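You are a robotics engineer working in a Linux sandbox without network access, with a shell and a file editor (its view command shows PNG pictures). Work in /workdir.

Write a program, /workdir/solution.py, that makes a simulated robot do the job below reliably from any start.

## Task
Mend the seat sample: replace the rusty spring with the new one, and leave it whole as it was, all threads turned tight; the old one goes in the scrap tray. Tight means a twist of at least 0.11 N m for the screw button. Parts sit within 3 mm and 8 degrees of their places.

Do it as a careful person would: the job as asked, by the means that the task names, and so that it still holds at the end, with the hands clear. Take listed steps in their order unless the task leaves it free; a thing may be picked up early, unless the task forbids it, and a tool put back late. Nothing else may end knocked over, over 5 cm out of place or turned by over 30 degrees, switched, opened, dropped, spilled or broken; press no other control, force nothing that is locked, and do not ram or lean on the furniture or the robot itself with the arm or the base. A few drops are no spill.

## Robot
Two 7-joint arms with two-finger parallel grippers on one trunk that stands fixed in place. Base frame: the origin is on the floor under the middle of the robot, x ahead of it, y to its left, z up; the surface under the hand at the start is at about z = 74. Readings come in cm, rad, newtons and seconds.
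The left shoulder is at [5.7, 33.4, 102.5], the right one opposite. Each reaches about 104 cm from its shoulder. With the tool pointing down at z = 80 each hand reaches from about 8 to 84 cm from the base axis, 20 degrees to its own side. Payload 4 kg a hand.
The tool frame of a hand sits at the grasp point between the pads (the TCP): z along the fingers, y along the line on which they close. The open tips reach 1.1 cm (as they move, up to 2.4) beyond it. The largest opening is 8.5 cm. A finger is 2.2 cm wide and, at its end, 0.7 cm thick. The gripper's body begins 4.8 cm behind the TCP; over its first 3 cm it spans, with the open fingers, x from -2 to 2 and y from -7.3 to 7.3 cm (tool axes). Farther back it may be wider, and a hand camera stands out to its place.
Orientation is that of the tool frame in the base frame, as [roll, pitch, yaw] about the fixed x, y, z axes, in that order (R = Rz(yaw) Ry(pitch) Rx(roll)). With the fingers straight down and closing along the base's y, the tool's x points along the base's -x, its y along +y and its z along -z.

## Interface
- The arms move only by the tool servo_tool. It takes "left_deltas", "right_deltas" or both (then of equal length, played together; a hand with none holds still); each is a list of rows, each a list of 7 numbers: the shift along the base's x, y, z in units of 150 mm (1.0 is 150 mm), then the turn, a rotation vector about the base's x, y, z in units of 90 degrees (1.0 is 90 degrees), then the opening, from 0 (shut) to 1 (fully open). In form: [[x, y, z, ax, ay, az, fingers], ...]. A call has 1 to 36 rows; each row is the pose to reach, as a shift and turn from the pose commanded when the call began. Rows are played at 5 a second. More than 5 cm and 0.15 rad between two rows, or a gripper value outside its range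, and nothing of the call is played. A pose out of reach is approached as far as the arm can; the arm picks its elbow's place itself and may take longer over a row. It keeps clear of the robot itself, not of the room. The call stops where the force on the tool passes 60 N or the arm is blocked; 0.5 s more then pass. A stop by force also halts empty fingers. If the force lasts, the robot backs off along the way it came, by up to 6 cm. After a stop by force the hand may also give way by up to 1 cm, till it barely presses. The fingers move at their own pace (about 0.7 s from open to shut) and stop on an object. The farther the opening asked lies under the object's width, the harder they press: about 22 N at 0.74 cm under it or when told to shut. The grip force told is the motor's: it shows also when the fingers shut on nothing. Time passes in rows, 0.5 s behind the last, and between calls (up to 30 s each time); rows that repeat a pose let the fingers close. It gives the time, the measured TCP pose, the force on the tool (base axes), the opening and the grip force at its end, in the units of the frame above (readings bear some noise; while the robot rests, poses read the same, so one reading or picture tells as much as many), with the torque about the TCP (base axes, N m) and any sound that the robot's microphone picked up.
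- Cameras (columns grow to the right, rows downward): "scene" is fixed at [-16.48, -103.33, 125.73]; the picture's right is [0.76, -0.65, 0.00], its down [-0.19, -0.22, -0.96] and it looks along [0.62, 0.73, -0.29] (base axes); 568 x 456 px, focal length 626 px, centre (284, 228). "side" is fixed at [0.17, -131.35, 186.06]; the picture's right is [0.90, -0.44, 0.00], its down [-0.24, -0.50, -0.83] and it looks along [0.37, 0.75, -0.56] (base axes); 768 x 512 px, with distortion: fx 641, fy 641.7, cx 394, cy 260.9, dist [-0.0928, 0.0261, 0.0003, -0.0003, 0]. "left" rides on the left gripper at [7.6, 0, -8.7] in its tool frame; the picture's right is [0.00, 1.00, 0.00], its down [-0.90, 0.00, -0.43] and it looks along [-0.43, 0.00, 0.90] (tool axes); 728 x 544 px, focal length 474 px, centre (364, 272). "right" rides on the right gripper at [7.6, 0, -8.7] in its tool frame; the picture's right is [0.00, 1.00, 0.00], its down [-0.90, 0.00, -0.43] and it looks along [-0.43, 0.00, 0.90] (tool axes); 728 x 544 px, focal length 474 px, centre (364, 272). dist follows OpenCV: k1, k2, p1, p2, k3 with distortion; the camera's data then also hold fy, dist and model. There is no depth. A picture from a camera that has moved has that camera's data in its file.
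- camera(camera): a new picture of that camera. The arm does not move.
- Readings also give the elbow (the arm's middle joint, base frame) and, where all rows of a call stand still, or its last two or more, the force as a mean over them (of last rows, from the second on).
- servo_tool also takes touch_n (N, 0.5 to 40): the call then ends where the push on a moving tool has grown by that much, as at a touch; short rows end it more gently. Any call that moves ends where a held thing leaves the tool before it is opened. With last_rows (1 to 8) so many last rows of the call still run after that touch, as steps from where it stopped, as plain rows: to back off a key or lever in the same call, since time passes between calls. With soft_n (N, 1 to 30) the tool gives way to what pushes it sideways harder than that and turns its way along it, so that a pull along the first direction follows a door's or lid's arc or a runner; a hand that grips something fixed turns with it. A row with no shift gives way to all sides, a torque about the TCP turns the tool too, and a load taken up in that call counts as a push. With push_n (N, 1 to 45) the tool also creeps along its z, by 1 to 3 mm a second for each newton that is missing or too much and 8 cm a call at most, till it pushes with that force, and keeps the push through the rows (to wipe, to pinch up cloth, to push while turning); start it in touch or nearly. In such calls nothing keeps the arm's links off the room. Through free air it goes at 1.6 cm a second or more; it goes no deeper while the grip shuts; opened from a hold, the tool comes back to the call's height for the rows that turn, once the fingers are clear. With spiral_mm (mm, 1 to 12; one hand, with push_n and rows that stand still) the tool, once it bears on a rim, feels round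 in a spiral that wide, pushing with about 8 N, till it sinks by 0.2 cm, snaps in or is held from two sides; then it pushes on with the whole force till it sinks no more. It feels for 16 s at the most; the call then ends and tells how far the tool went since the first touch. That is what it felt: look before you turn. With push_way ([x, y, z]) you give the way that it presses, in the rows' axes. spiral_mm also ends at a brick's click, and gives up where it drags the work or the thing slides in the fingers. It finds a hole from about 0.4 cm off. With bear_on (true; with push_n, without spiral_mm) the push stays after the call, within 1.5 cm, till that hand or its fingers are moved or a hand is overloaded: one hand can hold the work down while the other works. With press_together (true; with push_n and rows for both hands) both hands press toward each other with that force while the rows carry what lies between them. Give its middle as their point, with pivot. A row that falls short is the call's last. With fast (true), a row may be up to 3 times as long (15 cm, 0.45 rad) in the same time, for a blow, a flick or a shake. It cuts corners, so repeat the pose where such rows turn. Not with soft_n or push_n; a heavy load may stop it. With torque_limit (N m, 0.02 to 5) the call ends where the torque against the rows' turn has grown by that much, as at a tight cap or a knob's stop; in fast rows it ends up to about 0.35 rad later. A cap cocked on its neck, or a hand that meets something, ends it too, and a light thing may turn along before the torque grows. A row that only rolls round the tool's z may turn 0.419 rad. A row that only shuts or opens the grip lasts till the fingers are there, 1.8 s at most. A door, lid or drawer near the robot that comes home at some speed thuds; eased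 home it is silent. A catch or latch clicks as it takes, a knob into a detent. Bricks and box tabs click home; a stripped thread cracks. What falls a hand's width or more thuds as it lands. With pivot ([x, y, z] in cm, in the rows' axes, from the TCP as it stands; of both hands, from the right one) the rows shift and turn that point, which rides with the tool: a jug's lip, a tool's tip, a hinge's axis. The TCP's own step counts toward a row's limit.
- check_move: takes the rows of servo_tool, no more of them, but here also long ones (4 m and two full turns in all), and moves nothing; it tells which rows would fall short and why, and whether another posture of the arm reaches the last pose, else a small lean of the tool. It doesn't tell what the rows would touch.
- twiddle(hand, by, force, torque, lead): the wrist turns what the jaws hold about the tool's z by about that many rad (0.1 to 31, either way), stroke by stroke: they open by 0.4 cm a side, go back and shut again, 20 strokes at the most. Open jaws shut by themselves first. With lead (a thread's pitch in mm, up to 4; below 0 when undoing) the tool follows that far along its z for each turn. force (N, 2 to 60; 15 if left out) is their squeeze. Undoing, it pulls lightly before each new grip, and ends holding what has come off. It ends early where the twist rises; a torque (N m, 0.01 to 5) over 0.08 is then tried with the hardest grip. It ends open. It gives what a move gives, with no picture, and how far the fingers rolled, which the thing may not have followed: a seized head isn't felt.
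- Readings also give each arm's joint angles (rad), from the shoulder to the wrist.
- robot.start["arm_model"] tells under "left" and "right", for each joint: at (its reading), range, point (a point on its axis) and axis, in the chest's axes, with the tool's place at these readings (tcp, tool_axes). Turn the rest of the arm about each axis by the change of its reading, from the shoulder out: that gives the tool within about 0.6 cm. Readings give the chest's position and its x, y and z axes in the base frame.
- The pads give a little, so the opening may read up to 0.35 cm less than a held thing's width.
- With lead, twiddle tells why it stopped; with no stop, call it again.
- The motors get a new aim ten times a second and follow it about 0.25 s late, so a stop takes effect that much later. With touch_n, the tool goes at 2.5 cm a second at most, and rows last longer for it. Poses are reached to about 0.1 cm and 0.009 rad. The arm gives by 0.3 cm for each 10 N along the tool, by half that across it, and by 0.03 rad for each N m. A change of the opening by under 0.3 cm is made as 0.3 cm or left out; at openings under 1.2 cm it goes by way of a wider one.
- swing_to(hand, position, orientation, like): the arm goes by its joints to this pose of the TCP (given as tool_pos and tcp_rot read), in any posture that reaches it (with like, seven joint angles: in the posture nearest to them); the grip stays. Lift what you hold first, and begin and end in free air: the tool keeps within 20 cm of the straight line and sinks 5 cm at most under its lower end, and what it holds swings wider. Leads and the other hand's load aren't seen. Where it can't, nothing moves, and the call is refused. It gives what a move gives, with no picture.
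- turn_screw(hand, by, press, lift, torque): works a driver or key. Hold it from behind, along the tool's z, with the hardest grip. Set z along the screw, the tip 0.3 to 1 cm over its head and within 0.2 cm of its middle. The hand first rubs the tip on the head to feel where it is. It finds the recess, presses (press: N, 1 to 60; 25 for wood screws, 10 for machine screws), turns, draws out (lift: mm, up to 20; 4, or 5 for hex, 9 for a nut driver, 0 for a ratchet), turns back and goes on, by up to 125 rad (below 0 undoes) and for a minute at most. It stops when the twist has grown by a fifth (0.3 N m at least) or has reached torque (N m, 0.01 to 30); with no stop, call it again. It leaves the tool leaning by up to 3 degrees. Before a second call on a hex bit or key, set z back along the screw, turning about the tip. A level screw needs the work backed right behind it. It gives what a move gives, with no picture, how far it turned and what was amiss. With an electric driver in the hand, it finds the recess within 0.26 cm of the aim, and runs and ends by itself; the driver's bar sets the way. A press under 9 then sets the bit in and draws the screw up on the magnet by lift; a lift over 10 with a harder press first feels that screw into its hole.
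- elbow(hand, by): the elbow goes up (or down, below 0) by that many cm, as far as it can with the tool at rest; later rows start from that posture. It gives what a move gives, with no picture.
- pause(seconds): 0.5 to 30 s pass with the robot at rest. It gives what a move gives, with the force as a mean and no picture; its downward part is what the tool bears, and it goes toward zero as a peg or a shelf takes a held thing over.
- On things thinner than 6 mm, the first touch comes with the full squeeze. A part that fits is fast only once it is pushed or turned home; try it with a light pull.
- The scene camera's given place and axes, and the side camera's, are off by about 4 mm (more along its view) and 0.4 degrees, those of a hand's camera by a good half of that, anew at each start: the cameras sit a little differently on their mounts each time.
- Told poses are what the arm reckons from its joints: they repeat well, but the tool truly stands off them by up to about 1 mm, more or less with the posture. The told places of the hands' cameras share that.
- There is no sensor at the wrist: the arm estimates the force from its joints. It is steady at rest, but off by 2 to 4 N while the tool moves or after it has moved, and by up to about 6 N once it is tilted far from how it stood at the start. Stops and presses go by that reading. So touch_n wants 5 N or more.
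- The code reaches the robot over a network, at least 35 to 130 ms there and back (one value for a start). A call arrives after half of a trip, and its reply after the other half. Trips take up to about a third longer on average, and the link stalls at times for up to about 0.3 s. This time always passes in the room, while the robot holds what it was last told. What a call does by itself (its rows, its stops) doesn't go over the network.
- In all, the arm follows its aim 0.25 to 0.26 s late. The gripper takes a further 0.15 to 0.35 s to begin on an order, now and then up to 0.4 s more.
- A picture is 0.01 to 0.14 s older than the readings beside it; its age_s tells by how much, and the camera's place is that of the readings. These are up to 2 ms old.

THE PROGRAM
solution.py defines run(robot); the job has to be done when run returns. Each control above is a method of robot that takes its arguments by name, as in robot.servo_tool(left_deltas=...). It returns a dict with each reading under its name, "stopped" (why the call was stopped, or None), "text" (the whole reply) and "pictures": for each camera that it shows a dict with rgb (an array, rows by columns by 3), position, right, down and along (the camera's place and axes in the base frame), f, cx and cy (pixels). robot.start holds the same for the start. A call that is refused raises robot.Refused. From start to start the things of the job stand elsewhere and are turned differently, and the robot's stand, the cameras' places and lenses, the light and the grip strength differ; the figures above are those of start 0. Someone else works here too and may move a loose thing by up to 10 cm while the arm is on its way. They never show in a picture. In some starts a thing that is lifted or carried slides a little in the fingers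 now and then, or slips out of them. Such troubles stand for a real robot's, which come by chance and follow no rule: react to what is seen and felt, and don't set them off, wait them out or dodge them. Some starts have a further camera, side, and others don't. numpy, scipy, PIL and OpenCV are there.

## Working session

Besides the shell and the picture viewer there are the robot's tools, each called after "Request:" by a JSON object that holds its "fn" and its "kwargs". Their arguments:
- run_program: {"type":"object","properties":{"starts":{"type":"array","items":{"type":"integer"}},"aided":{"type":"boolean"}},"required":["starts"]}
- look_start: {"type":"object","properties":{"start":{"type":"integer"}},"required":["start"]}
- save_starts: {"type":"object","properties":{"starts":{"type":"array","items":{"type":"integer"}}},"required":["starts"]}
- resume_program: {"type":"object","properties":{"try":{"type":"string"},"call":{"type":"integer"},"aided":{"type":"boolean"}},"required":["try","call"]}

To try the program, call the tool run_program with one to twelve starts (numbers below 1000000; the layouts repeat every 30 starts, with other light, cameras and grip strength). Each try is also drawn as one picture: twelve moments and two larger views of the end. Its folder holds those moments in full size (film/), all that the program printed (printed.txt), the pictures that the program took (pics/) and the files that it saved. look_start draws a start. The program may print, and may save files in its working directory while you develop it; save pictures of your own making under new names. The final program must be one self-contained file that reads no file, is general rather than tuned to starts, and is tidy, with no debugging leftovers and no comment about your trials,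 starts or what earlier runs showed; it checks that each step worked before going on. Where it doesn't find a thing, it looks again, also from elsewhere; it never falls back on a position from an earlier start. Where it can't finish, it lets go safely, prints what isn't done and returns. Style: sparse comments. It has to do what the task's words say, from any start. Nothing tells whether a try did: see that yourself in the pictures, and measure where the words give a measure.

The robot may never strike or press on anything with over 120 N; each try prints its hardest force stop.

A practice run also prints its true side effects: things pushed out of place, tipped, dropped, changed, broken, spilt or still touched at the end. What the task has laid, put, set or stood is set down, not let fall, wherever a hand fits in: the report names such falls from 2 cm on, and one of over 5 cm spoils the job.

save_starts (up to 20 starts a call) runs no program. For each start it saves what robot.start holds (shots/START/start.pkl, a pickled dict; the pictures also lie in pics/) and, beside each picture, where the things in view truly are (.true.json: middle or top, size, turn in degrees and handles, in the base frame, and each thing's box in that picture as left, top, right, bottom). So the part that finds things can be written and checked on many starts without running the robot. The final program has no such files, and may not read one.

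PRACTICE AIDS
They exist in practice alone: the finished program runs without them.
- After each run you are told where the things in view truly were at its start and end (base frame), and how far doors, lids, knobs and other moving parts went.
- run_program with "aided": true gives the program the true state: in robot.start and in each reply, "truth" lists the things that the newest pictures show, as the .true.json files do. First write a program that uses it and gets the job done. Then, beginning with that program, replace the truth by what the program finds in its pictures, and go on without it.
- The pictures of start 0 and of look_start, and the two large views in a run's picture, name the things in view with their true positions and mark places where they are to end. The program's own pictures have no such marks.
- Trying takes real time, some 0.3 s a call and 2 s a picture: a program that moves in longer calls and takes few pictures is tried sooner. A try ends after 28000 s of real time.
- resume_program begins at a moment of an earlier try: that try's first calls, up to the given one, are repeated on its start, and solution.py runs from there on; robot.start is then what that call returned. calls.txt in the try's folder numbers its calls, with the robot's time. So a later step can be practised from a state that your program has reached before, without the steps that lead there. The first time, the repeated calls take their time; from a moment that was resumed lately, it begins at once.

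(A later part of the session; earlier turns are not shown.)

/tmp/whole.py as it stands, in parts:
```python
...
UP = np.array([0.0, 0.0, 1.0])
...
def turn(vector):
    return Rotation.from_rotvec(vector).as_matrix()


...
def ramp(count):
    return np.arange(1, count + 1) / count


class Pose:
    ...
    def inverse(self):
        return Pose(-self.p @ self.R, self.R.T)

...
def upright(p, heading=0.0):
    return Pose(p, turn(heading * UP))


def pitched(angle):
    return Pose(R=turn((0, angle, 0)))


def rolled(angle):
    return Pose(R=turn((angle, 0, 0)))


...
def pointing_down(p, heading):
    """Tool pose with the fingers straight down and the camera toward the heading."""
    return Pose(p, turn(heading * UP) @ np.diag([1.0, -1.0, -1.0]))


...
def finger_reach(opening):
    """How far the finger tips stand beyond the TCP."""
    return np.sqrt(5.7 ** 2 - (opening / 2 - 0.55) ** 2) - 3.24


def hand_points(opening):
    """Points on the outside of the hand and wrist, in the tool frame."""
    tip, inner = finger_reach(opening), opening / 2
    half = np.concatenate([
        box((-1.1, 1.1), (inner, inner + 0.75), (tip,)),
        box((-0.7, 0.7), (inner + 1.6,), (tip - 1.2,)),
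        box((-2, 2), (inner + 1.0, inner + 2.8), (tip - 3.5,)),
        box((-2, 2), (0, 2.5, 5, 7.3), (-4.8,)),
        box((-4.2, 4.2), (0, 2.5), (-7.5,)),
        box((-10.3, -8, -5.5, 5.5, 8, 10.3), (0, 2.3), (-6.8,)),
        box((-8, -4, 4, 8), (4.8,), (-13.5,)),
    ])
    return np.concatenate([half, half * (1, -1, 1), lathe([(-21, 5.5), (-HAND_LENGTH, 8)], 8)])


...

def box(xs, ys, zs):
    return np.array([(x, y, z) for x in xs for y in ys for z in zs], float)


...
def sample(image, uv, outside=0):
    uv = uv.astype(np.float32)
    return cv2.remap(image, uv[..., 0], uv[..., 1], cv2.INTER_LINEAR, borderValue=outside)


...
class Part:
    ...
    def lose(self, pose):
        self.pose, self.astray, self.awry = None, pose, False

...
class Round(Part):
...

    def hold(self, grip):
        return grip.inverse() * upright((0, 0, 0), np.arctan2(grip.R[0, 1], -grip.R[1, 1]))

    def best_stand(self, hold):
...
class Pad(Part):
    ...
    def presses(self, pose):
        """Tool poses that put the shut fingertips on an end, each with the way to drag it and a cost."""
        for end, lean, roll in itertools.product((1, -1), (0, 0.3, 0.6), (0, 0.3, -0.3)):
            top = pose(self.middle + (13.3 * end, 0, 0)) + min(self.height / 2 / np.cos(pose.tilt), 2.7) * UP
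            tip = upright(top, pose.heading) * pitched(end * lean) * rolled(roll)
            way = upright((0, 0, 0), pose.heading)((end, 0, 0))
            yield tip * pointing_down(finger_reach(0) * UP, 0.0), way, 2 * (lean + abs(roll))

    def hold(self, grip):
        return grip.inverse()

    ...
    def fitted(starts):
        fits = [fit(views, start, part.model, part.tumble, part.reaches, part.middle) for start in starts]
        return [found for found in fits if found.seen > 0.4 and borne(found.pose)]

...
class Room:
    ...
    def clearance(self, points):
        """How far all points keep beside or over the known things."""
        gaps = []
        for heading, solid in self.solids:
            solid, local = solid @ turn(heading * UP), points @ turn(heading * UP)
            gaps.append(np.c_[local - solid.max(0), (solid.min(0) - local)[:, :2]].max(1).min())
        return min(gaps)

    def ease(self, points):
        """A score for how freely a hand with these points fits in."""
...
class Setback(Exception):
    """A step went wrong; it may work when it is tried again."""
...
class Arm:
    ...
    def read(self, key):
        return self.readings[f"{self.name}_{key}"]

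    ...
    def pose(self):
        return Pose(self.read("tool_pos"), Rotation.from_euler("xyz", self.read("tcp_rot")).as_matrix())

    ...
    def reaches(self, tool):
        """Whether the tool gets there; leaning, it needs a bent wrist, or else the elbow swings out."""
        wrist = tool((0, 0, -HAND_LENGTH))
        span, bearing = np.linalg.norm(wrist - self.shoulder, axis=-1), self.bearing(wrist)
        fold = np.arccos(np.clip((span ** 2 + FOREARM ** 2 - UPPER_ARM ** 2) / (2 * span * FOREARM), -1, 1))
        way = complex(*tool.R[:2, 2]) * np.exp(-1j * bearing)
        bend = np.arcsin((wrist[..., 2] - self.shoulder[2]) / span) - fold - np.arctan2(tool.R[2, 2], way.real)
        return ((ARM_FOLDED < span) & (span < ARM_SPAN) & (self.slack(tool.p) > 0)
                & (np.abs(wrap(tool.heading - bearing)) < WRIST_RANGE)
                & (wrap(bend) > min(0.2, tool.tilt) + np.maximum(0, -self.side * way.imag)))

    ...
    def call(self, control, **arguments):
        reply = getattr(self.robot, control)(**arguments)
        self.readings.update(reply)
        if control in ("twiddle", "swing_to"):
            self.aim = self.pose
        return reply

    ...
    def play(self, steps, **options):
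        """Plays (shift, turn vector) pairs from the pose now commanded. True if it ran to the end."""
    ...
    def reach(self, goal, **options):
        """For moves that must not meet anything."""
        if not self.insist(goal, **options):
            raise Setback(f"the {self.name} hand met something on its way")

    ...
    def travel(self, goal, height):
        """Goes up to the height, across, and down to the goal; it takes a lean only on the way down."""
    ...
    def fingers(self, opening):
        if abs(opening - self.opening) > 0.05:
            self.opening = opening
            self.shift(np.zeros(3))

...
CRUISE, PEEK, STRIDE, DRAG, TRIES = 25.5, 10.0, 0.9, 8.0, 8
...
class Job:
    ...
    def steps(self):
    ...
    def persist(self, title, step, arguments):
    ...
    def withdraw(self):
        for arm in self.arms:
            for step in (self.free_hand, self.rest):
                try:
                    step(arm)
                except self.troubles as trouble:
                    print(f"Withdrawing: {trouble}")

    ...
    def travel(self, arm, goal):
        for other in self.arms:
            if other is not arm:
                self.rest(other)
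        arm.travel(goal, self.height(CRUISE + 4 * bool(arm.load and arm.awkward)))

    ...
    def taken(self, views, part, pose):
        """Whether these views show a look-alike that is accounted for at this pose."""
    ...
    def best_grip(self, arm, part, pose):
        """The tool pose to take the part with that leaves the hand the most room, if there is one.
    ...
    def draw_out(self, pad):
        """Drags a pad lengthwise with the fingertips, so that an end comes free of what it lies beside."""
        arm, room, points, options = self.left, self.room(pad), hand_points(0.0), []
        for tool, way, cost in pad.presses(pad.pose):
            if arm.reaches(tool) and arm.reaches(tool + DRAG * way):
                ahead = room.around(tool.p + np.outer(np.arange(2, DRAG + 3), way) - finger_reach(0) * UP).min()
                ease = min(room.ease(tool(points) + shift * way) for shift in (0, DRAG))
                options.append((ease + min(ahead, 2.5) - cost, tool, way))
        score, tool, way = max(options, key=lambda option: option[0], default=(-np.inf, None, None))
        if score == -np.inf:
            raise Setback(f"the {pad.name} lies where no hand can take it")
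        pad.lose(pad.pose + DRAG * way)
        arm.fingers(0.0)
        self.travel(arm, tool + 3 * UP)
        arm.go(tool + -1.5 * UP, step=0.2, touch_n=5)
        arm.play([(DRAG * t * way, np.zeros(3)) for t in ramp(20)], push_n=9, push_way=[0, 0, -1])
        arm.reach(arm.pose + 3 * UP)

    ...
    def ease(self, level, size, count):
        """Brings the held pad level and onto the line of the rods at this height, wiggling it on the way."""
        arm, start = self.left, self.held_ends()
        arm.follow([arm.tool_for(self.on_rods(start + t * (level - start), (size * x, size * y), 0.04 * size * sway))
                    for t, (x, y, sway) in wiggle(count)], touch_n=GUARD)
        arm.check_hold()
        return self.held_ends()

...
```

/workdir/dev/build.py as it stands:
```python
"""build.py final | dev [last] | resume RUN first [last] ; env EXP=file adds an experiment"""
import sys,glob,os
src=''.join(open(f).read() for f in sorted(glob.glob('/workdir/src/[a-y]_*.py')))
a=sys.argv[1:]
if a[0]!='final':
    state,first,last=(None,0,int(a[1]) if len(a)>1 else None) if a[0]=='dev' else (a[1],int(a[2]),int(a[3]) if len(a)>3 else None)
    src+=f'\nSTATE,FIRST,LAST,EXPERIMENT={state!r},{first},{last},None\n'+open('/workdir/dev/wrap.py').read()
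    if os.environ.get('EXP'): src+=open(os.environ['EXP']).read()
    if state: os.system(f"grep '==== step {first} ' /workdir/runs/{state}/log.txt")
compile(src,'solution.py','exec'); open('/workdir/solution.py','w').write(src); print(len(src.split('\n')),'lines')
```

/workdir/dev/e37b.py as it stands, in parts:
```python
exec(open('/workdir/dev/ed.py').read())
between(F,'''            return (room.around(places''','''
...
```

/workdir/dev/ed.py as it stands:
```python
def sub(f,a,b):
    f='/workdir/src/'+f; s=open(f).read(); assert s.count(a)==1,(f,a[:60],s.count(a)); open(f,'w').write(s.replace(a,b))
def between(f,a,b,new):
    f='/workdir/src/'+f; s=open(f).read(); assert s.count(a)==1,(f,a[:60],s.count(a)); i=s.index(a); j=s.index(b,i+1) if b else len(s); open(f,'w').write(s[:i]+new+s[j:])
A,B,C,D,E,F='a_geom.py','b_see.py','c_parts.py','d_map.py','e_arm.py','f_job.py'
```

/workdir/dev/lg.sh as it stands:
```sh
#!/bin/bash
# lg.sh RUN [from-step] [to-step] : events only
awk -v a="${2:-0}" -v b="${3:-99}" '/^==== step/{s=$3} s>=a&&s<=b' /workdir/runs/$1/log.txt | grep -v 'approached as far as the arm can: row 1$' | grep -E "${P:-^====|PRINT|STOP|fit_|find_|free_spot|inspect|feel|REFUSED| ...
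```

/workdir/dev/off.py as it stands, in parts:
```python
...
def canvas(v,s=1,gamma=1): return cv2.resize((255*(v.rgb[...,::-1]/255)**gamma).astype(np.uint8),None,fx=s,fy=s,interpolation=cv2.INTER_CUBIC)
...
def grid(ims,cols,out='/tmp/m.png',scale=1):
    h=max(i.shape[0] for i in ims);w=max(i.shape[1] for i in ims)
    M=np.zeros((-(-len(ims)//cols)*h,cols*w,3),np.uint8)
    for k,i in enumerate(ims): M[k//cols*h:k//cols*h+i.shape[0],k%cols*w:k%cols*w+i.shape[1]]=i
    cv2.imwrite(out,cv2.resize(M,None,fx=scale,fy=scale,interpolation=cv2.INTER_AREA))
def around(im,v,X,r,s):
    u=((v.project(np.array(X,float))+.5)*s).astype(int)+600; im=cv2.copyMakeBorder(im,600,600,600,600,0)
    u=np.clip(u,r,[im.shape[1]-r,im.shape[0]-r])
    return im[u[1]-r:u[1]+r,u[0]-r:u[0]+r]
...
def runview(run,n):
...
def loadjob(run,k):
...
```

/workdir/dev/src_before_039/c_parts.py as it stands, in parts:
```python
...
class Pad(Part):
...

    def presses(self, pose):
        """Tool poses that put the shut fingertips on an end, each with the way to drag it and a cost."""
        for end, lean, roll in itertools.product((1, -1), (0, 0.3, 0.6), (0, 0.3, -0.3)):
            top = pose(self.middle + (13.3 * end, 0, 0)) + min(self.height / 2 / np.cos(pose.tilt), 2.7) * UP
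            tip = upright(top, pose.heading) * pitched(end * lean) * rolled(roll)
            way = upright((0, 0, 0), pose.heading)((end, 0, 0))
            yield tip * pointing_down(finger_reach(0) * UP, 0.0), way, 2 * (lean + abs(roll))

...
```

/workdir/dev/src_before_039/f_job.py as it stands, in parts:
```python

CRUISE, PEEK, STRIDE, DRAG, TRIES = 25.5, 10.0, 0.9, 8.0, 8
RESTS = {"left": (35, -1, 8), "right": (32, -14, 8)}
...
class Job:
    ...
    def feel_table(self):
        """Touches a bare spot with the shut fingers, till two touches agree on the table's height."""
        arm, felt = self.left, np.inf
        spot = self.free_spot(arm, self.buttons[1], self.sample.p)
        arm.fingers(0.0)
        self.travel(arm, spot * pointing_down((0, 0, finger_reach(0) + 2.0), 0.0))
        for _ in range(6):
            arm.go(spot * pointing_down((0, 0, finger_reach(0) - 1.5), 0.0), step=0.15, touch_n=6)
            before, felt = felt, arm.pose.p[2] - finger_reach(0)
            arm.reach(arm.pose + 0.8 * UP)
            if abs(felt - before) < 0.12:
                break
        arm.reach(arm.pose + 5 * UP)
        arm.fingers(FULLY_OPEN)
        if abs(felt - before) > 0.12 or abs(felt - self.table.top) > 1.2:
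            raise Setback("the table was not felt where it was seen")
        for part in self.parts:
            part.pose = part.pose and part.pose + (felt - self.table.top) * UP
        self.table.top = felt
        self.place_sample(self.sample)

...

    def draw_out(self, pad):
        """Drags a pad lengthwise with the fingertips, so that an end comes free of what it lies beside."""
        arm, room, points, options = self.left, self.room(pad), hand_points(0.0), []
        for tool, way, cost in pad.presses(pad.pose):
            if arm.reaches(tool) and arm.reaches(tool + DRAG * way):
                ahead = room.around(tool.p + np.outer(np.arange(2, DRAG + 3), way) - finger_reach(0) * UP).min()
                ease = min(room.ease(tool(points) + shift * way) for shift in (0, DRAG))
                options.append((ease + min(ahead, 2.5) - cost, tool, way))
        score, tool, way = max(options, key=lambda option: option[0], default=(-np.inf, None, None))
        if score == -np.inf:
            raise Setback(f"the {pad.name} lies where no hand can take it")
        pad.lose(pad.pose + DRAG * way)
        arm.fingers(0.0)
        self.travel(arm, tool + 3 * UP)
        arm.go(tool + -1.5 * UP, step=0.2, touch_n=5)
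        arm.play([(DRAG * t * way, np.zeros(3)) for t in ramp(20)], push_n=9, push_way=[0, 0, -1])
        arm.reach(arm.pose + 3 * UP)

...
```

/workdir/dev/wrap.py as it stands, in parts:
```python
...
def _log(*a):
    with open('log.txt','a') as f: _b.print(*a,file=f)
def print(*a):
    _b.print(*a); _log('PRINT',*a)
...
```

```bash
cd /workdir; sed -n 50,90p dev/off.py; P='take_stock|sighting|DROP|  T |hunt' W=260 bash dev/lg.sh 038_start150 4 | head -12; ls runs/038_start150/film | tail -4; ls runs/038_start150/v*.pkl | sort -V | tail -8
```

```text
_M={}
def mount_of(s,h='left'):
    if (s,h) not in _M: _M[s,h]=find_mount(startview(s,h))
    return _M[s,h]
def runview(run,n):
    d=pickle.load(open(f'/workdir/runs/{run}/v{n}.pkl','rb')); p=dict(d['cam'])
    ns=sorted(int(os.path.basename(f)[1:-4]) for f in glob.glob(f'/workdir/runs/{run}/v*.pkl'))
    fs=[f for f in sorted(glob.glob(f'/workdir/runs/{run}/pics/*.png')) if not os.path.basename(f).startswith('000')]
    fs.sort(key=lambda f:int(os.path.basename(f).split('_')[0])); f=[fs[-len(ns):][ns.index(n)]]
    p['rgb']=cv2.imread(f[0])[...,::-1].copy()
    M=Pose(*d['mount']) if d['mount'] else Pose()
    if d['mount'] and np.linalg.norm(M.p)<2:
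        for k in ns:
            e=pickle.load(open(f'/workdir/runs/{run}/v{k}.pkl','rb'))
            if e['hand']==d['hand']: M=M*Pose(*e['tool']).inverse()*Pose(e['cam']['position'],np.transpose([e['cam'][k] for k in('right','down','along')])); break
    v=View(p,Pose(*d['tool']),d['width'],M,d['wood'] if d['wood'] is not None else table_colour(p['rgb'])); v.truth=d['truth']; v.hold=d['hold']; v.width=d['width']
    return v
class _Rb: Refused=KeyboardInterrupt
def newjob(s=0):
    r=_Rb(); r.start=pickle.load(open(f'/workdir/shots/{s}/start.pkl','rb')); return Job(r)

import re
def logged(run,pat):
    """(picture number, step, line) of log lines that match"""
    n=st=None
    for l in open(f'/workdir/runs/{run}/log.txt'):
        m=re.match(r'#(\d+) pic',l)
        if m: n=int(m[1])
        if l.startswith('==== step'): st=int(l.split()[2])
        if re.search(pat,l): yield n,st,l
def vec(l,k=0): return np.array(re.findall(r'\[(.*?)\]',l)[k].split(),float)
def posed(l): return upright(vec(l),np.radians(float(re.search(r'h=(\S+)',l)[1])))
def loadjob(run,k):
    st=pickle.load(open(f'/workdir/runs/{run}/state{k}.pkl','rb')); job=newjob(0)
    def dec(e):
        if e[0]=='Pose': return Pose(e[1],e[2])
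        if e[0]=='Part': return [p for p in job.parts if p.name==e[1]][0]
        if e[0]=='list': return [dec(x) for x in e[1]]
        return e[1]
    for k,v in st['job'].items(): setattr(job,k,dec(v))
    job.table.__dict__.update(st['table'])
     T soft foam pad (60.5, 8.5, 90.7) -90.0 0 89.9
     T soft foam pad (60.5, 8.5, 91.7) -90.0 1 90.8
     T soft foam pad (60.5, 8.5, 92.5) -90.0 1 91.5
     T soft foam pad (60.5, 8.5, 93.3) -90.0 1 92.3
     T soft foam pad (60.4, 8.5, 94.1) -90.0 1 93.2
     T soft foam pad (60.5, 8.5, 94.9) -90.0 1 93.9
PRINT DROP soft foam pad [50.31  8.86 99.41]
     T soft foam pad (53.3, 8.7, 76.3) -90.0 37 74.0
     sighting soft foam pad n=1 (array([53.3,  8.7, 76.2]), 37, 90)
     sighting soft foam pad n=2 (array([53.3,  8.7, 76.3]), 37, 90)
     take_stock soft foam pad [53.33  8.7  76.29] rel=[0. 7. 2.] tilt=37 h=90 awry=True fitted=False
     sighting soft foam pad n=1 (array([53.3,  8.7, 76.2]), 37, 90)
08_375s.png
09_466s.png
10_644s.png
11_679s.png
runs/038_start150/v310.pkl
runs/038_start150/v315.pkl
runs/038_start150/v318.pkl
runs/038_start150/v320.pkl
runs/038_start150/v325.pkl
runs/038_start150/v328.pkl
runs/038_start150/v330.pkl
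runs/038_start150/v335.pkl
```

```bash
cd /workdir; sed -n 90,110p dev/off.py; cat > /tmp/t3.py <<'EOF'
exec(open('/workdir/dev/off.py').read())
run='038_start150'
grid([canvas(runview(run,n),.6) for n in (330,335)],2)
j=loadjob(run,4); pad=j.pads[2]; j.fitted.remove(pad)
print('cover',j.pads[3].pose.p,j.pads[3].pose.heading,'spring',j.spring.pose.p,[b.pose.p for b in j.buttons])
for sgn in (1,-1):
    pad.pose=Pose((53.33,8.7,76.29),Rotation.from_euler('xyz',(sgn*.645,0,np.pi/2)).as_matrix())*Pose(-pad.middle); pad.awry=True
    print(sgn,j.best_grip(j.left,pad,pad.pose),j.best_grip(j.right,pad,pad.pose))
    arm,room,points=j.left,j.room(pad),hand_points(0.0)
    for tool,way,cost in pad.presses(pad.pose):
        print('  ',tool.p.round(1),tool.R[:,2].round(2),bool(arm.reaches(tool)),bool(arm.reaches(tool+DRAG*way)),[round(room.clearance(tool(points)+s*way),2) for s in (0,DRAG)],[round(room.ease(tool(points)+s*way),2) for s in (0,DRAG)])
    break
EOF
python3 /tmp/t3.py
```

```text
    job.table.__dict__.update(st['table'])
    for p in job.parts:
        for k,v in st['parts'][p.name].items(): setattr(p,k,dec(v))
    return job
cover [46.969  8.968 73.947] 1.5689963291950406 spring [57.892 32.595 73.947] [array([ 60.991, -17.024,  73.947]), array([72.926, 27.072, 73.947])]
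1 None None
   [53.3 22.  79.7] [ 0.  0. -1.] True True [np.float64(-2.58), np.float64(0.5)] [-inf, np.float64(0.74)]
   [54.  22.  79.6] [-0.3   0.   -0.96] True True [np.float64(-2.49), np.float64(-0.53)] [-inf, -inf]
   [52.6 22.  79.6] [ 0.3  -0.   -0.96] True False [np.float64(-0.41), np.float64(0.92)] [-inf, np.float64(2.75)]
   [53.3 22.7 79.6] [-0.   -0.3  -0.96] True True [np.float64(-1.11), np.float64(0.25)] [-inf, np.float64(0.24)]
   [54.  22.7 79.5] [-0.3  -0.28 -0.91] True True [np.float64(-1.64), np.float64(-0.69)] [-inf, -inf]
   [52.6 22.7 79.5] [ 0.3  -0.28 -0.91] False False [np.float64(-0.42), np.float64(0.89)] [-inf, np.float64(1.65)]
   [53.3 23.4 79.3] [-0.   -0.56 -0.83] False True [np.float64(0.6), np.float64(-0.7)] [np.float64(1.45), -inf]
   [54.  23.3 79.2] [-0.3  -0.54 -0.79] True True [np.float64(-0.5), np.float64(-1.56)] [-inf, -inf]
   [52.6 23.3 79.2] [ 0.3  -0.54 -0.79] False False [np.float64(1.43), np.float64(0.46)] [np.float64(2.65), -inf]
   [53.3 -4.6 79.7] [ 0.  0. -1.] True True [np.float64(-2.65), np.float64(0.64)] [-inf, np.float64(1.04)]
   [54.  -4.6 79.6] [-0.3   0.   -0.96] True False [np.float64(-2.42), np.float64(-0.45)] [-inf, -inf]
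   [52.6 -4.6 79.6] [ 0.3  -0.   -0.96] True True [np.float64(-0.34), np.float64(0.63)] [-inf, np.float64(1.01)]
   [53.3 -5.3 79.6] [ 0.    0.3  -0.96] True False [np.float64(-1.44), np.float64(0.32)] [-inf, np.float64(0.39)]
   [54.  -5.3 79.5] [-0.3   0.28 -0.91] False False [np.float64(-1.97), np.float64(-0.42)] [-inf, -inf]
   [52.6 -5.3 79.5] [ 0.3   0.28 -0.91] True True [np.float64(-0.33), np.float64(0.32)] [-inf, np.float64(0.39)]
   [53.3 -6.  79.3] [ 0.    0.56 -0.83] False False [np.float64(0.76), np.float64(0.03)] [np.float64(1.65), -inf]
   [54.  -5.9 79.2] [-0.3   0.54 -0.79] False False [np.float64(-0.63), np.float64(0.03)] [-inf, -inf]
   [52.6 -5.9 79.2] [ 0.3   0.54 -0.79] True False [np.float64(1.52), np.float64(0.03)] [np.float64(2.65), -inf]
```

View /tmp/m.png

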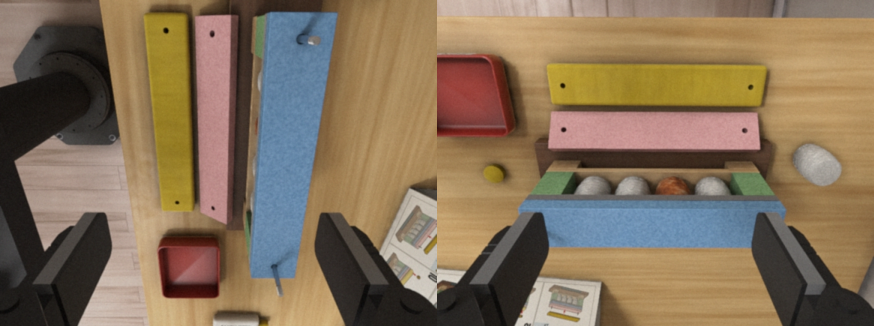

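```bash
cd /workdir; python3 dev/lean.py 2>&1 | head -14; cat > /tmp/t4.py <<'EOF'
exec(open('/workdir/dev/off.py').read())
def presses(self,pose,leans,rolls,ys,xs=(13.3,)):
    for end, lean, roll, y, x in itertools.product((1, -1), leans, rolls, ys, xs):
        top = pose(self.middle + (x * end, y, 0)) + min(self.height / 2 / np.cos(pose.tilt), 2.7) * UP
        tip = upright(top, pose.heading) * pitched(end * lean) * rolled(roll)
        way = upright((0, 0, 0), pose.heading)((end, 0, 0))
        yield tip * pointing_down(finger_reach(0) * UP, 0.0), way, 2 * (lean + abs(roll))
def count(j,pad,arms,drag,*a):
    room,points=j.room(pad),hand_points(0.0); n=0
    for arm in arms:
        for tool,way,cost in presses(pad,pad.pose,*a):
            if arm.reaches(tool) and arm.reaches(tool+drag*way) and min(room.ease(tool(points)+s*way) for s in (0,drag))>-np.inf: n+=1
    return n
import collections
T=collections.Counter()
for run in ('038_start150','038_start201','038_start202','038_start148','037_start156','037_start147'):
  for st,k in ((4,2),(6,0)):
    if not os.path.exists(f'/workdir/runs/{run}/state{st}.pkl'): continue
    out=[]
    for d,z,roll in ((-7.2,2.3,.645),(-8,.8,0),(-6.3,2.75,1.1),(-3.9,5.4,1.4),(7.2,2.3,-.645),(8,.8,0),(6.3,2.75,-1.1),(3.9,5.4,-1.4)):
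        j=loadjob(run,st); pad=j.pads[k]; j.fitted.remove(pad); pad.awry=True
        R=Rotation.from_euler('xyz',(-roll,0,np.pi/2)).as_matrix()
        pad.pose=Pose(j.sample.p+(d,0,z),R)*Pose(-pad.middle)
        g=any(j.best_grip(a,pad,pad.pose) for a in j.arms)
        c=[count(j,pad,[j.left],8,(0,.3,.6),(0,.3,-.3),(0,)),count(j,pad,j.arms,8,(0,.3,.6),(0,.3,-.3),(0,)),
           count(j,pad,[j.left],8,(0,.3,.6),(0,.25,-.25,.5,-.5),(0,)),count(j,pad,j.arms,8,(0,.3,.6),(0,.25,-.25,.5,-.5),(0,)),count(j,pad,j.arms,8,(0,.3,.6),(0,.25,-.25,.5,-.5),(0,1.5,-1.5))]
        out.append('G' if g else '/'.join(map(str,c))); T['n']+=1
        for i,x in enumerate(c): T[i]+=g or x>0
    print(run,st,j.sample.p[:2].round(),j.pads[3].pose.p[:2].round(),*out,flush=True)
print(T)
EOF
python3 /tmp/t4.py
```

```text
270
bend \ lateral: max elbow y (count)
  -1..-0.3  46/ 46(  2)  40/ 40(  1)  40/ 40(  1)       -            -        6/  6(  1)
-0.3..   0       -            -       45/ 42(  2)  37/ 36(  2)  15/ 14(  2)  15/  6(  3)
   0.. 0.2  46/ 44( 11)  45/ 32(  5)       -       25/ 24(  2)  16/ 16(  1)   2/ -2(  2)
 0.2.. 0.4  46/ 44(  6)  38/ 36(  4)  34/ 28(  5)  30/ 17( 29)       -            -     
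 0.4.. 0.6  46/ 46(  6)  33/ 28(  6)  33/ 28(  6)  32/ 29(  7)  26/ 26(  1)  14/ 10(  4)
 0.6.. 0.8  44/ 40(  4)  32/ 26(  8)  40/ 30(  6)  32/ 24(  6)  23/ 23(  1)   5/  5(  1)
 0.8.. 1.1  46/ 35(  7)  34/ 29(  7)  29/ 18(  2)  16/ 12(  2)  29/ 14(  7)   4/  1(  7)
 1.1.. 1.5  46/ 45(  7)  43/ 32(  6)  51/ 46( 13)  52/ 32( 14)  22/  8(  9)  11/  4(  9)
 1.5..   3       -       42/ 36(  3)  35/ 11( 11)  36/ 34( 13)  25/  4( 11)   4/ -3(  7)
028_start13 137 [ 1.18 -0.   56.54  0.   46.  ] True 21.24
029_start12 64 [ 0.23 -0.74 42.31  0.75 43.  ] False 4.59
029_start19 59 [ 0.41 -0.75 40.45  0.75 45.  ] True 15.55
038_start150 4 [61.  9.] [47.  9.] 0/0/2/2/11 0/0/0/0/0 0/0/3/3/8 0/0/3/3/9 0/2/0/2/7 0/1/0/2/4 0/2/0/2/5 0/0/0/0/0
038_start201 4 [56.  9.] [67. 33.] G 0/0/0/0/0 1/1/3/3/8 0/0/3/3/9 0/1/0/1/9 1/3/0/1/5 0/1/1/2/6 0/0/2/4/12
038_start201 6 [56.  8.] [67. 33.] G 0/0/0/0/0 3/4/5/6/19 0/0/3/3/9 0/2/0/1/10 0/2/0/1/4 2/5/2/5/17 0/0/2/4/12
038_start202 4 [60. 13.] [74. 35.] G 1/2/0/0/2 1/1/4/4/10 0/0/3/4/11 0/1/0/2/8 0/1/0/2/4 0/2/0/2/6 0/0/0/0/0
038_start202 6 [60. 13.] [74. 35.] G 1/2/0/0/2 3/4/7/8/18 0/0/3/4/7 0/1/0/2/8 0/1/0/2/4 2/4/2/4/12 0/0/0/0/0
038_start148 4 [61. 19.] [47. 18.] 0/0/1/1/11 0/0/0/0/0 1/1/3/3/8 0/0/3/4/12 0/1/0/1/4 0/0/0/0/1 0/1/0/2/4 0/0/0/0/0
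038_start148 6 [61. 18.] [47. 18.] 0/0/0/0/8 0/0/0/0/0 3/4/5/6/17 0/0/3/4/12 0/1/0/1/6 0/0/0/0/1 1/2/2/4/14 0/0/0/0/0
037_start156 4 [66. 19.] [52. 19.] 1/1/2/3/17 1/1/1/1/3 2/2/5/6/15 0/0/3/4/12 0/0/0/0/1 0/0/0/0/0 1/1/1/1/2 0/0/0/0/0
037_start156 6 [66. 18.] [52. 19.] 1/1/1/1/14 1/1/1/1/1 5/6/8/10/28 0/0/3/4/12 0/0/0/0/1 0/0/0/0/0 1/1/1/1/4 0/0/0/0/0
037_start147 4 [55. 14.] [42. 14.] 0/0/1/1/10 0/0/0/0/0 1/1/4/4/10 0/0/3/3/10 2/3/2/3/14 4/6/2/3/7 2/3/3/4/12 0/0/3/4/11
037_start147 6 [55. 14.] [42. 14.] 0/0/0/0/8 0/0/0/0/0 3/4/5/6/21 0/0/3/3/10 3/5/2/3/18 4/6/2/3/7 4/6/5/7/24 0/0/3/4/12
Counter({'n': 88, 4: 72, 3: 64, 2: 49, 1: 47, 0: 32})
```

```bash
cd /workdir; cat > /tmp/e2.py <<'EOF'
exec(open('/workdir/dev/ed.py').read())
sub(A,"box((-2, 2), (0, 2.5, 5, 7.3), (-4.8,)),","box((-2, 2), (0, 2.5, 5, min(7.3, 6.4 + 0.3 * inner)), (-4.8,)),")
sub(E,"min(0.2, tool.tilt)","min(0.13, tool.tilt)")
between(C,"        for end, lean, roll in itertools.product((1, -1), (0, 0.3, 0.6)","    def hold(self, grip):\n        return grip.inverse()\n",'''        flat = np.cos(pose.tilt)
        for end, aside, lean, roll in box((1, -1), (0, 1.5, -1.5), (0, 0.3, 0.6), (0, 0.25, -0.25, 0.5, -0.5)):
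            top = pose(self.middle + (13.3 * end, aside * flat, 0)) + min(self.height / 2 / flat, 2.7) * UP
            tip = upright(top, pose.heading) * pitched(end * lean) * rolled(roll)
            way = upright((0, 0, 0), pose.heading)((end, 0, 0))
            yield tip * pointing_down(finger_reach(0) * UP, 0.0), way, 2 * (lean + abs(roll)) + 0.5 * abs(aside)

''')
sub(A,'''def box(xs, ys, zs):
    return np.array([(x, y, z) for x in xs for y in ys for z in zs], float)
''','''def box(*axes):
    return np.array(list(itertools.product(*axes)), float)
''')
between(F,"        arm, room, points, options = self.left, self.room(pad)","        if score == -np.inf:",'''        room, points, options = self.room(pad), hand_points(0.0), []
        for arm, (tool, way, cost) in itertools.product(self.arms, pad.presses(pad.pose)):
            if arm.reaches(tool) and arm.reaches(tool + DRAG * way):
                ahead = room.around(tool.p + np.outer(np.arange(2, DRAG + 3), way) - finger_reach(0) * UP).min()
                ease = min(room.ease(tool(points) + shift * way) for shift in (0, DRAG / 2, DRAG))
                options.append((ease + min(ahead, 2.5) - cost, arm, tool, way))
        score, arm, tool, way = max(options, key=lambda option: option[0], default=[-np.inf] * 4)
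''')
EOF
python3 /tmp/e2.py; cat > /tmp/t4.py <<'EOF'
exec(open('/workdir/dev/off.py').read())
import collections,time
class Got(Exception): pass
def tr(self,arm,goal): raise Got(arm,goal)
Job.travel=tr; Arm.fingers=lambda *a:None
T=collections.Counter()
for run in ('038_start150','038_start201','038_start202','038_start148','037_start156','037_start147'):
  for st,k in ((4,2),(6,0)):
    if not os.path.exists(f'/workdir/runs/{run}/state{st}.pkl'): continue
    out=[]
    for d,z,roll in ((-7.2,2.3,.645),(-8,.8,0),(-6.3,2.75,1.1),(-3.9,5.4,1.4),(7.2,2.3,-.645),(8,.8,0),(6.3,2.75,-1.1),(3.9,5.4,-1.4)):
        j=loadjob(run,st); pad=j.pads[k]; j.fitted.remove(pad); pad.awry=True
        R=Rotation.from_euler('xyz',(-roll,0,np.pi/2)).as_matrix()
        P=Pose(j.sample.p+(d,0,z),R)*Pose(-pad.middle); s=''; t0=time.time()
        for i in range(3):
            pad.pose,pad.awry=P,True
            g=[a.name[0].upper() for a in j.arms if j.best_grip(a,pad,P)]
            if g: s+=g[0]; T['ok']+=1; break
            try: j.draw_out(pad)
            except Got as e: s+=e.args[0].name[0]+'+-'[int(pad.astray.p[1]<P.p[1])]; P=pad.astray
            except Setback: s+='x'; break
        out.append(s.ljust(7)); T['n']+=1
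    print(run,st,j.sample.p[:2].round(),j.pads[3].pose.p[:2].round(),*out,round(time.time()-t0,1),flush=True)
print(T)
EOF
python3 /tmp/t4.py
```

```text
038_start150 4 [61.  9.] [47.  9.] l+l-l+  l+l+L   l-L     l-r-R   l+L     l+l+L   r-R     x       0.2
038_start201 4 [56.  9.] [67. 33.] R       l-l+l-  l-L     l-l-L   l+l+L   r-R     r-R     l+l+L   0.6
038_start201 6 [56.  8.] [67. 33.] L       l-l+l-  l-l-L   l-L     l+r-l+  r-R     l+r-l+  l+L     0.3
038_start202 4 [60. 13.] [74. 35.] R       l+L     l-L     l-l-L   l+l+x   l+l+l-  r-R     x       0.2
038_start202 6 [60. 13.] [74. 35.] R       l+L     l-L     l-L     l+l+x   r-R     l+l+x   x       0.2
038_start148 4 [61. 19.] [47. 18.] l-l-L   l-l+l-  l-L     l-l-L   l+L     l+L     r-L     x       0.2
038_start148 6 [61. 18.] [47. 18.] l-l+l-  x       l-l-L   l-L     l+L     l+L     l+L     x       0.2
037_start156 4 [66. 19.] [52. 19.] l+L     l+L     l-L     l-l-L   l+L     x       l+L     x       0.1
037_start156 6 [66. 18.] [52. 19.] l+L     l+L     l-l-L   l-L     l+L     x       l+L     x       0.1
037_start147 4 [55. 14.] [42. 14.] l-L     l+L     l-L     l-l-L   l+l+L   l+l+L   l+L     l+l+l+  0.8
037_start147 6 [55. 14.] [42. 14.] l+L     x       l-l-L   l-L     l+l+L   l+l+L   l+L     l+L     0.3
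Counter({'n': 88, 'ok': 65})
```

```bash
cd /workdir; cat > /tmp/e3.py <<'EOF'
exec(open('/workdir/dev/ed.py').read())
between(C,"    def presses(self, pose):","    def hold(self, grip):\n        return grip.inverse()\n",'''    def presses(self, pose, end):
        """Tool poses that put the shut fingertips on this end, each with a cost."""
        flat = np.cos(pose.tilt)
        for aside, lean, roll in box((0, 1.5, -1.5), (0, 0.3, 0.6), (0, 0.25, -0.25, 0.5, -0.5)):
            top = pose(self.middle + (13.3 * end, aside * flat, 0)) + min(self.height / 2 / flat, 2.7) * UP
            tip = upright(top, pose.heading) * pitched(end * lean) * rolled(roll)
            yield tip * pointing_down(finger_reach(0) * UP, 0.0), 2 * (lean + abs(roll)) + 0.5 * abs(aside)

''')
between(F,"    def draw_out(self, pad):","        arm.fingers(0.0)\n        self.travel(arm, tool + 3 * UP)",'''    def drags(self, pad):
        """Ways to drag a pad lengthwise with the fingertips, each with a score. It should end where it can be taken."""
        room, points = self.room(pad), hand_points(0.0)
        for end, length in box((1, -1), DRAGS):
            shifts = upright((0, 0, 0), pad.pose.heading)(box(end * np.linspace(0, length, 5), (0,), (0,)))
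            there = pad.pose + shifts[-1]
            freed = any(self.best_grip(arm, pad, there) for arm in self.arms)
            ahead = room.around(pad.pose(pad.middle + (16.3 * end, 0, 0)) + shifts[1:]).min()
            worth = 6 * freed + 2 * min(ahead, 1.5) + 0.3 * (np.linalg.norm(there.p - self.sample.p) - 1.5 * length)
            for arm, (tool, cost) in itertools.product(self.arms, pad.presses(pad.pose, end)):
                if arm.reaches(tool + shifts).all():
                    ease = min(room.ease(tool(points) + shift) for shift in shifts[::2])
                    yield worth + ease - cost, arm, tool, shifts[-1]

    def draw_out(self, pad):
        score, arm, tool, shift = max(self.drags(pad), key=lambda drag: drag[0], default=[-np.inf] * 4)
        if score == -np.inf:
            raise Setback(f"the {pad.name} lies where no hand can take it")
        pad.lose(pad.pose + shift)
''')
sub(F,"arm.play([(DRAG * t * way, np.zeros(3)) for t in ramp(20)]","arm.play([(t * shift, np.zeros(3)) for t in ramp(24)]")
sub(F,"CRUISE, PEEK, STRIDE, DRAG, TRIES = 25.5, 10.0, 0.9, 8.0, 8","CRUISE, PEEK, STRIDE, DRAGS, TRIES = 25.5, 10.0, 0.9, (6.0, 9.0, 12.0), 8")
EOF
python3 /tmp/e3.py; sed -i "s/s+=e.args\[0\].name\[0\]+'+-'\[int(pad.astray.p\[1\]<P.p\[1\])\]/s+=e.args[0].name[0]+'%+d'%round(pad.astray.p[1]-P.p[1])/; s/ljust(7)/ljust(10)/" /tmp/t4.py; python3 /tmp/t4.py
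```

```text
038_start150 4 [61.  9.] [47.  9.] l+6L       l+6L       l-6L       l-12L      l+9L       l+9L       r-6R       x          0.9
038_start201 4 [56.  9.] [67. 33.] R          l-6L       l-6L       l-12L      l+6L       l+6L       l+6L       l+12L      1.2
038_start201 6 [56.  8.] [67. 33.] L          l-9L       l-9L       l-6L       r-6L       r-6R       l+6L       l+6L       1.1
038_start202 4 [60. 13.] [74. 35.] R          l+6L       l-6L       l-12L      r-6R       r-9R       r-6R       x          0.9
038_start202 6 [60. 13.] [74. 35.] R          l+6L       l+6L       l-6L       r-6R       r-9R       r-6R       x          0.8
038_start148 4 [61. 19.] [47. 18.] l-9L       l-6L       l-9L       l-12L      l+6L       l+6L       r-6L       x          0.9
038_start148 6 [61. 18.] [47. 18.] l-9L       l-6L       l-9L       l-6L       l+6L       l+6L       l+6L       x          0.8
037_start156 4 [66. 19.] [52. 19.] l+6L       l+6L       l-6L       l-12L      l+9L       x          l+6L       x          0.6
037_start156 6 [66. 18.] [52. 19.] l+6L       l-6L       l-6L       l-6L       l+6L       x          l+6L       x          0.5
037_start147 4 [55. 14.] [42. 14.] l-9L       l+6L       l-9L       l-12L      l+12L      l+12L      l+6L       l+6l+12L   2.2
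037_start147 6 [55. 14.] [42. 14.] l+6L       l-6x       l+6L       l-6L       l+12L      l+12L      l+6L       l+6L       1.1
Counter({'n': 88, 'ok': 78})
```

```bash
cd /workdir; P='PRINT|take_stock|sighting|T rusty|====|STOP' W=190 bash dev/lg.sh 038_start206 7 7 | head -30; echo; P='PRINT|take_stock|sighting|T new spring|T care|====|STOP' W=190 bash dev/lg.sh 038_start131 8 8 | awk '!s[$0]++' | head -24; cat runs/038_start206/printed.txt | tail -5 | cut -c1-300
```

```text
==== step 7 scrap the rusty spring at call 546
PRINT DROP rusty spring [ 46.73 -19.73  99.45]
PRINT Trying to scrap the rusty spring: the rusty spring is not in the hand
     T rusty spring (45.8, -20.0, 77.4) -91.0 0 74.4
     sighting rusty spring n=1 (array([ 45.9, -18.9,  80.4]), 171, 0)
     sighting rusty spring n=2 (array([ 45.9, -20. ,  77.2]), 179, 0)
     take_stock rusty spring [ 45.88 -20.    77.16] rel=[-29.  15.   3.] tilt=0 h=0 awry=True fitted=False
     T rusty spring (52.4, -17.8, 92.5) -91.0 0 89.5
     T rusty spring (48.8, -18.5, 80.9) -91.0 0 77.9
     T rusty spring (48.8, -18.5, 77.4) -91.0 0 74.4

==== step 8 fit the new spring at call 460
PRINT DROP new spring [43.86 27.72 99.43]
PRINT Trying to fit the new spring: the new spring is not in the hand
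     sighting new spring n=1 (array([49. , 25.6, 85.8]), 83, -15)
     sighting new spring n=2 None
     sighting new spring n=1 (array([46. ,  6.2, 83.6]), 6, 0)
     sighting new spring n=1 (array([71.7, 10.1, 76.9]), 15, -1)
     sighting new spring n=1 (array([48.8, 25. , 84.3]), 89, -14)
     sighting new spring n=1 None
     sighting new spring n=1 (array([ 55.2, -29.7,  76.8]), 11, 0)
     sighting new spring n=2 (array([ 55.8, -30.2,  76. ]), 91, 178)
     take_stock new spring [ 55.83 -30.23  76.02] rel=[-44.   5.   2.] tilt=91 h=178 awry=True fitted=False
#557[968|1583] r n=4 d=[-0.01 -0.   -0.49] a=[0. 0. 0.] o=4.2 {'touch_n': 6} -> [ 45.76 -25.52  77.92] h=1.04 q7=3.05 el=-37 F=[-0.3, -0.4, 0.8] Tz=-0.14 w=4.44 gf=17.7 STOP
     sighting new spring n=1 (array([ 39.7, -10.4,  81.8]), 87, 0)
     sighting new spring n=1 (array([66.2,  4.1, 92.1]), 7, 0)
     sighting new spring n=1 (array([43.8, -1.2, 78. ]), 83, -5)
     sighting new spring n=1 (array([43.5, -1.2, 84.4]), 5, 0)
     sighting new spring n=1 (array([45.1, -0.7, 82.6]), 10, 0)
PRINT Trying to fit the new spring: the new spring has got away
     sighting new spring n=1 (array([ 39.7, -10.5,  81.8]), 87, 2)
     sighting new spring n=1 (array([65.4,  5.4, 92.3]), 7, 0)
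     sighting new spring n=1 (array([43.8, -1.3, 78.1]), 84, -4)
     sighting new spring n=1 (array([43.6,  0.5, 78.2]), 6, 0)
     sighting new spring n=1 (array([ 39.4, -10.8,  81.8]), 62, 6)
Trying to take off the right button: the right button is not in the hand
Trying to take off the cover pad: the cover pad is not in the hand
Trying to take off the soft foam pad: the soft foam pad is not in the hand
Trying to scrap the rusty spring: the rusty spring is not in the hand
```

```bash
cd /workdir; cat > dev/x10.py <<'EOF'
# own drops of pads right beside the sample
import random as _r
_draw=Job.draw_off; _DONE=set()
def _dr(self):
    arm=self.left; pad=arm.load; _draw(self)
    if pad.name in _DONE or (pad is self.pads[3] and _r.random()<.6): return
    _DONE.add(pad.name)
    d=_r.choice([-1,-1,1])*_r.uniform(5.8,8.6)
    if self.sample.p[0]>63: d=-abs(d)
    arm.reach(Pose(arm.pose.p+(d,_r.uniform(-1.5,1.5),0),turn(_r.uniform(-.06,.06)*UP)@arm.pose.R))
    arm.reach(arm.pose+-2*UP)
    arm.call('servo_tool',left_deltas=[[0,0,0,0,0,0,.85]]*2); _log('PRINT DROP',pad.name,round(d,1))
    arm.shift(2.5*UP); arm.shift(np.zeros(3)); arm.shift(np.zeros(3))
Job.draw_off=_dr
_do=Job.draw_out
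def _do2(self,pad):
    b=max(self.drags(pad),key=lambda d:d[0],default=None)
    if b: _log('PRINT DRAG',b[1].name,round(b[0],1),b[2].p.round(1),b[2].R[:,2].round(2),b[3].round(0))
    _do(self,pad)
Job.draw_out=_do2
def EXPERIMENT(job):
    _r.seed(round(job.left.readings['left_tool_pos'][0]*100))
    for s in job.steps()[:7]:
        _log('==== step x',s[0])
        if not job.persist(*s): print('GAVE UP',s[0]); break
    job.withdraw()
EOF
cat dev/wrap.py | tail -50; EXP=dev/x10.py python3 dev/build.py dev; timeout 550 python3 dev/mock.py 1 2>&1 | tail -5 | cut -c1-200
```

```text
_trace(Job,'hangs',lambda r,s,*a:r)
_trace(Arm,'tug',lambda r,s,*a,**k:r)
def _save(job,path):
    robot=job.left.robot
    for a in job.arms: a.robot=None
    pics=job.left.readings.pop('pictures',None)
    def enc(o):
        if isinstance(o,Pose): return ('Pose',o.p,o.R)
        if isinstance(o,Part): return ('Part',o.name)
        if isinstance(o,list): return ('list',[enc(x) for x in o])
        return ('raw',o)
    skip=('troubles','arms','left','right','table','pads','buttons','parts','rusty','spring','tray')
    st=dict(job={k:enc(v) for k,v in job.__dict__.items() if k not in skip},table=job.table.__dict__,n=_N[0],arm_model=job.left.readings['arm_model'],
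        parts={p.name:{k:enc(v) for k,v in p.__dict__.items() if k not in('solid','grip','wide','squeeze','anchors','rise','play','middle','colour','height','level','failed_grips')} for p in job.parts},
        arms=[{k:enc(getattr(a,k)) for k in('opening','mount','wood','load','hold')} for a in job.arms])
    _pk.dump(st,open(path,'wb'))
    for a in job.arms: a.robot=robot
def _load(robot,path):
    st=_pk.load(open(path,'rb')); robot.start.setdefault('arm_model',st['arm_model']); job=Job(robot)
    def dec(e):
        if e[0]=='Pose': return Pose(e[1],e[2])
        if e[0]=='Part': return [p for p in job.parts if p.name==e[1]][0]
        if e[0]=='list': return [dec(x) for x in e[1]]
        return e[1]
    for k,v in st['job'].items(): setattr(job,k,dec(v))
    job.table.__dict__.update(st['table']); _N[0]=st['n']
    for p in job.parts:
        for k,v in st['parts'][p.name].items(): setattr(p,k,dec(v))
    for a,d in zip(job.arms,st['arms']):
        for k,v in d.items(): setattr(a,k,dec(v))
    return job
_persist=Job.persist
def _p(self,title,step,arguments):
    k=[s[0] for s in _steps(self)].index(title)
    _log(f'==== step {k} {title} at call {_N[0]}'); _save(self,f'state{k}.pkl')
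    return _persist(self,title,step,arguments)
Job.persist=_p
_steps=Job.steps
Job.steps=lambda self:_steps(self)[FIRST:LAST]
def run(robot):
    job=_load(robot,f'/workdir/runs/{STATE}/state{FIRST}.pkl') if STATE else Job(robot)
    try: EXPERIMENT(job) if EXPERIMENT else job.work()
    except Exception:
        _log(_tb.format_exc()); _b.print(_tb.format_exc()[-600:])
    _log('END',_N[0],job.left.readings['time'],_t.time()-_T0)
_trace(Job,'sighting',lambda r,s,v,p,*l:f"{p.name} n={len(v)} {r and (r(p.middle).round(1),round(np.degrees(np.arccos(r.R[2,2]))),round(np.degrees(r.heading)))}")
_trace(Job,'take_stock',lambda r,s,v,p,pose:f"{p.name} {pose(p.middle)} rel={s.sample.inverse()(pose(p.middle)).round()} tilt={np.degrees(np.arccos(pose.R[2,2])):.0f} h={np.degrees(pose.heading):.0f} awry={p.awry} fitted={p in s.fitted}")
_trace(Job,'best_grip',lambda r,s,a,p,pose:f"{p.name} {a.name} "+(f"{(pose.inverse()*r).p} lean={r.tilt:.2f} h={r.heading:.1f}" if r else 'None'))
_trace(Job,'draw_out',lambda r,s,p:p.name)
_trace(Job,'parking',lambda r,s,a:f"{a.load.name} {_ps(r)} awkward={a.awkward}")
1992 lines
mock done 619 601
```

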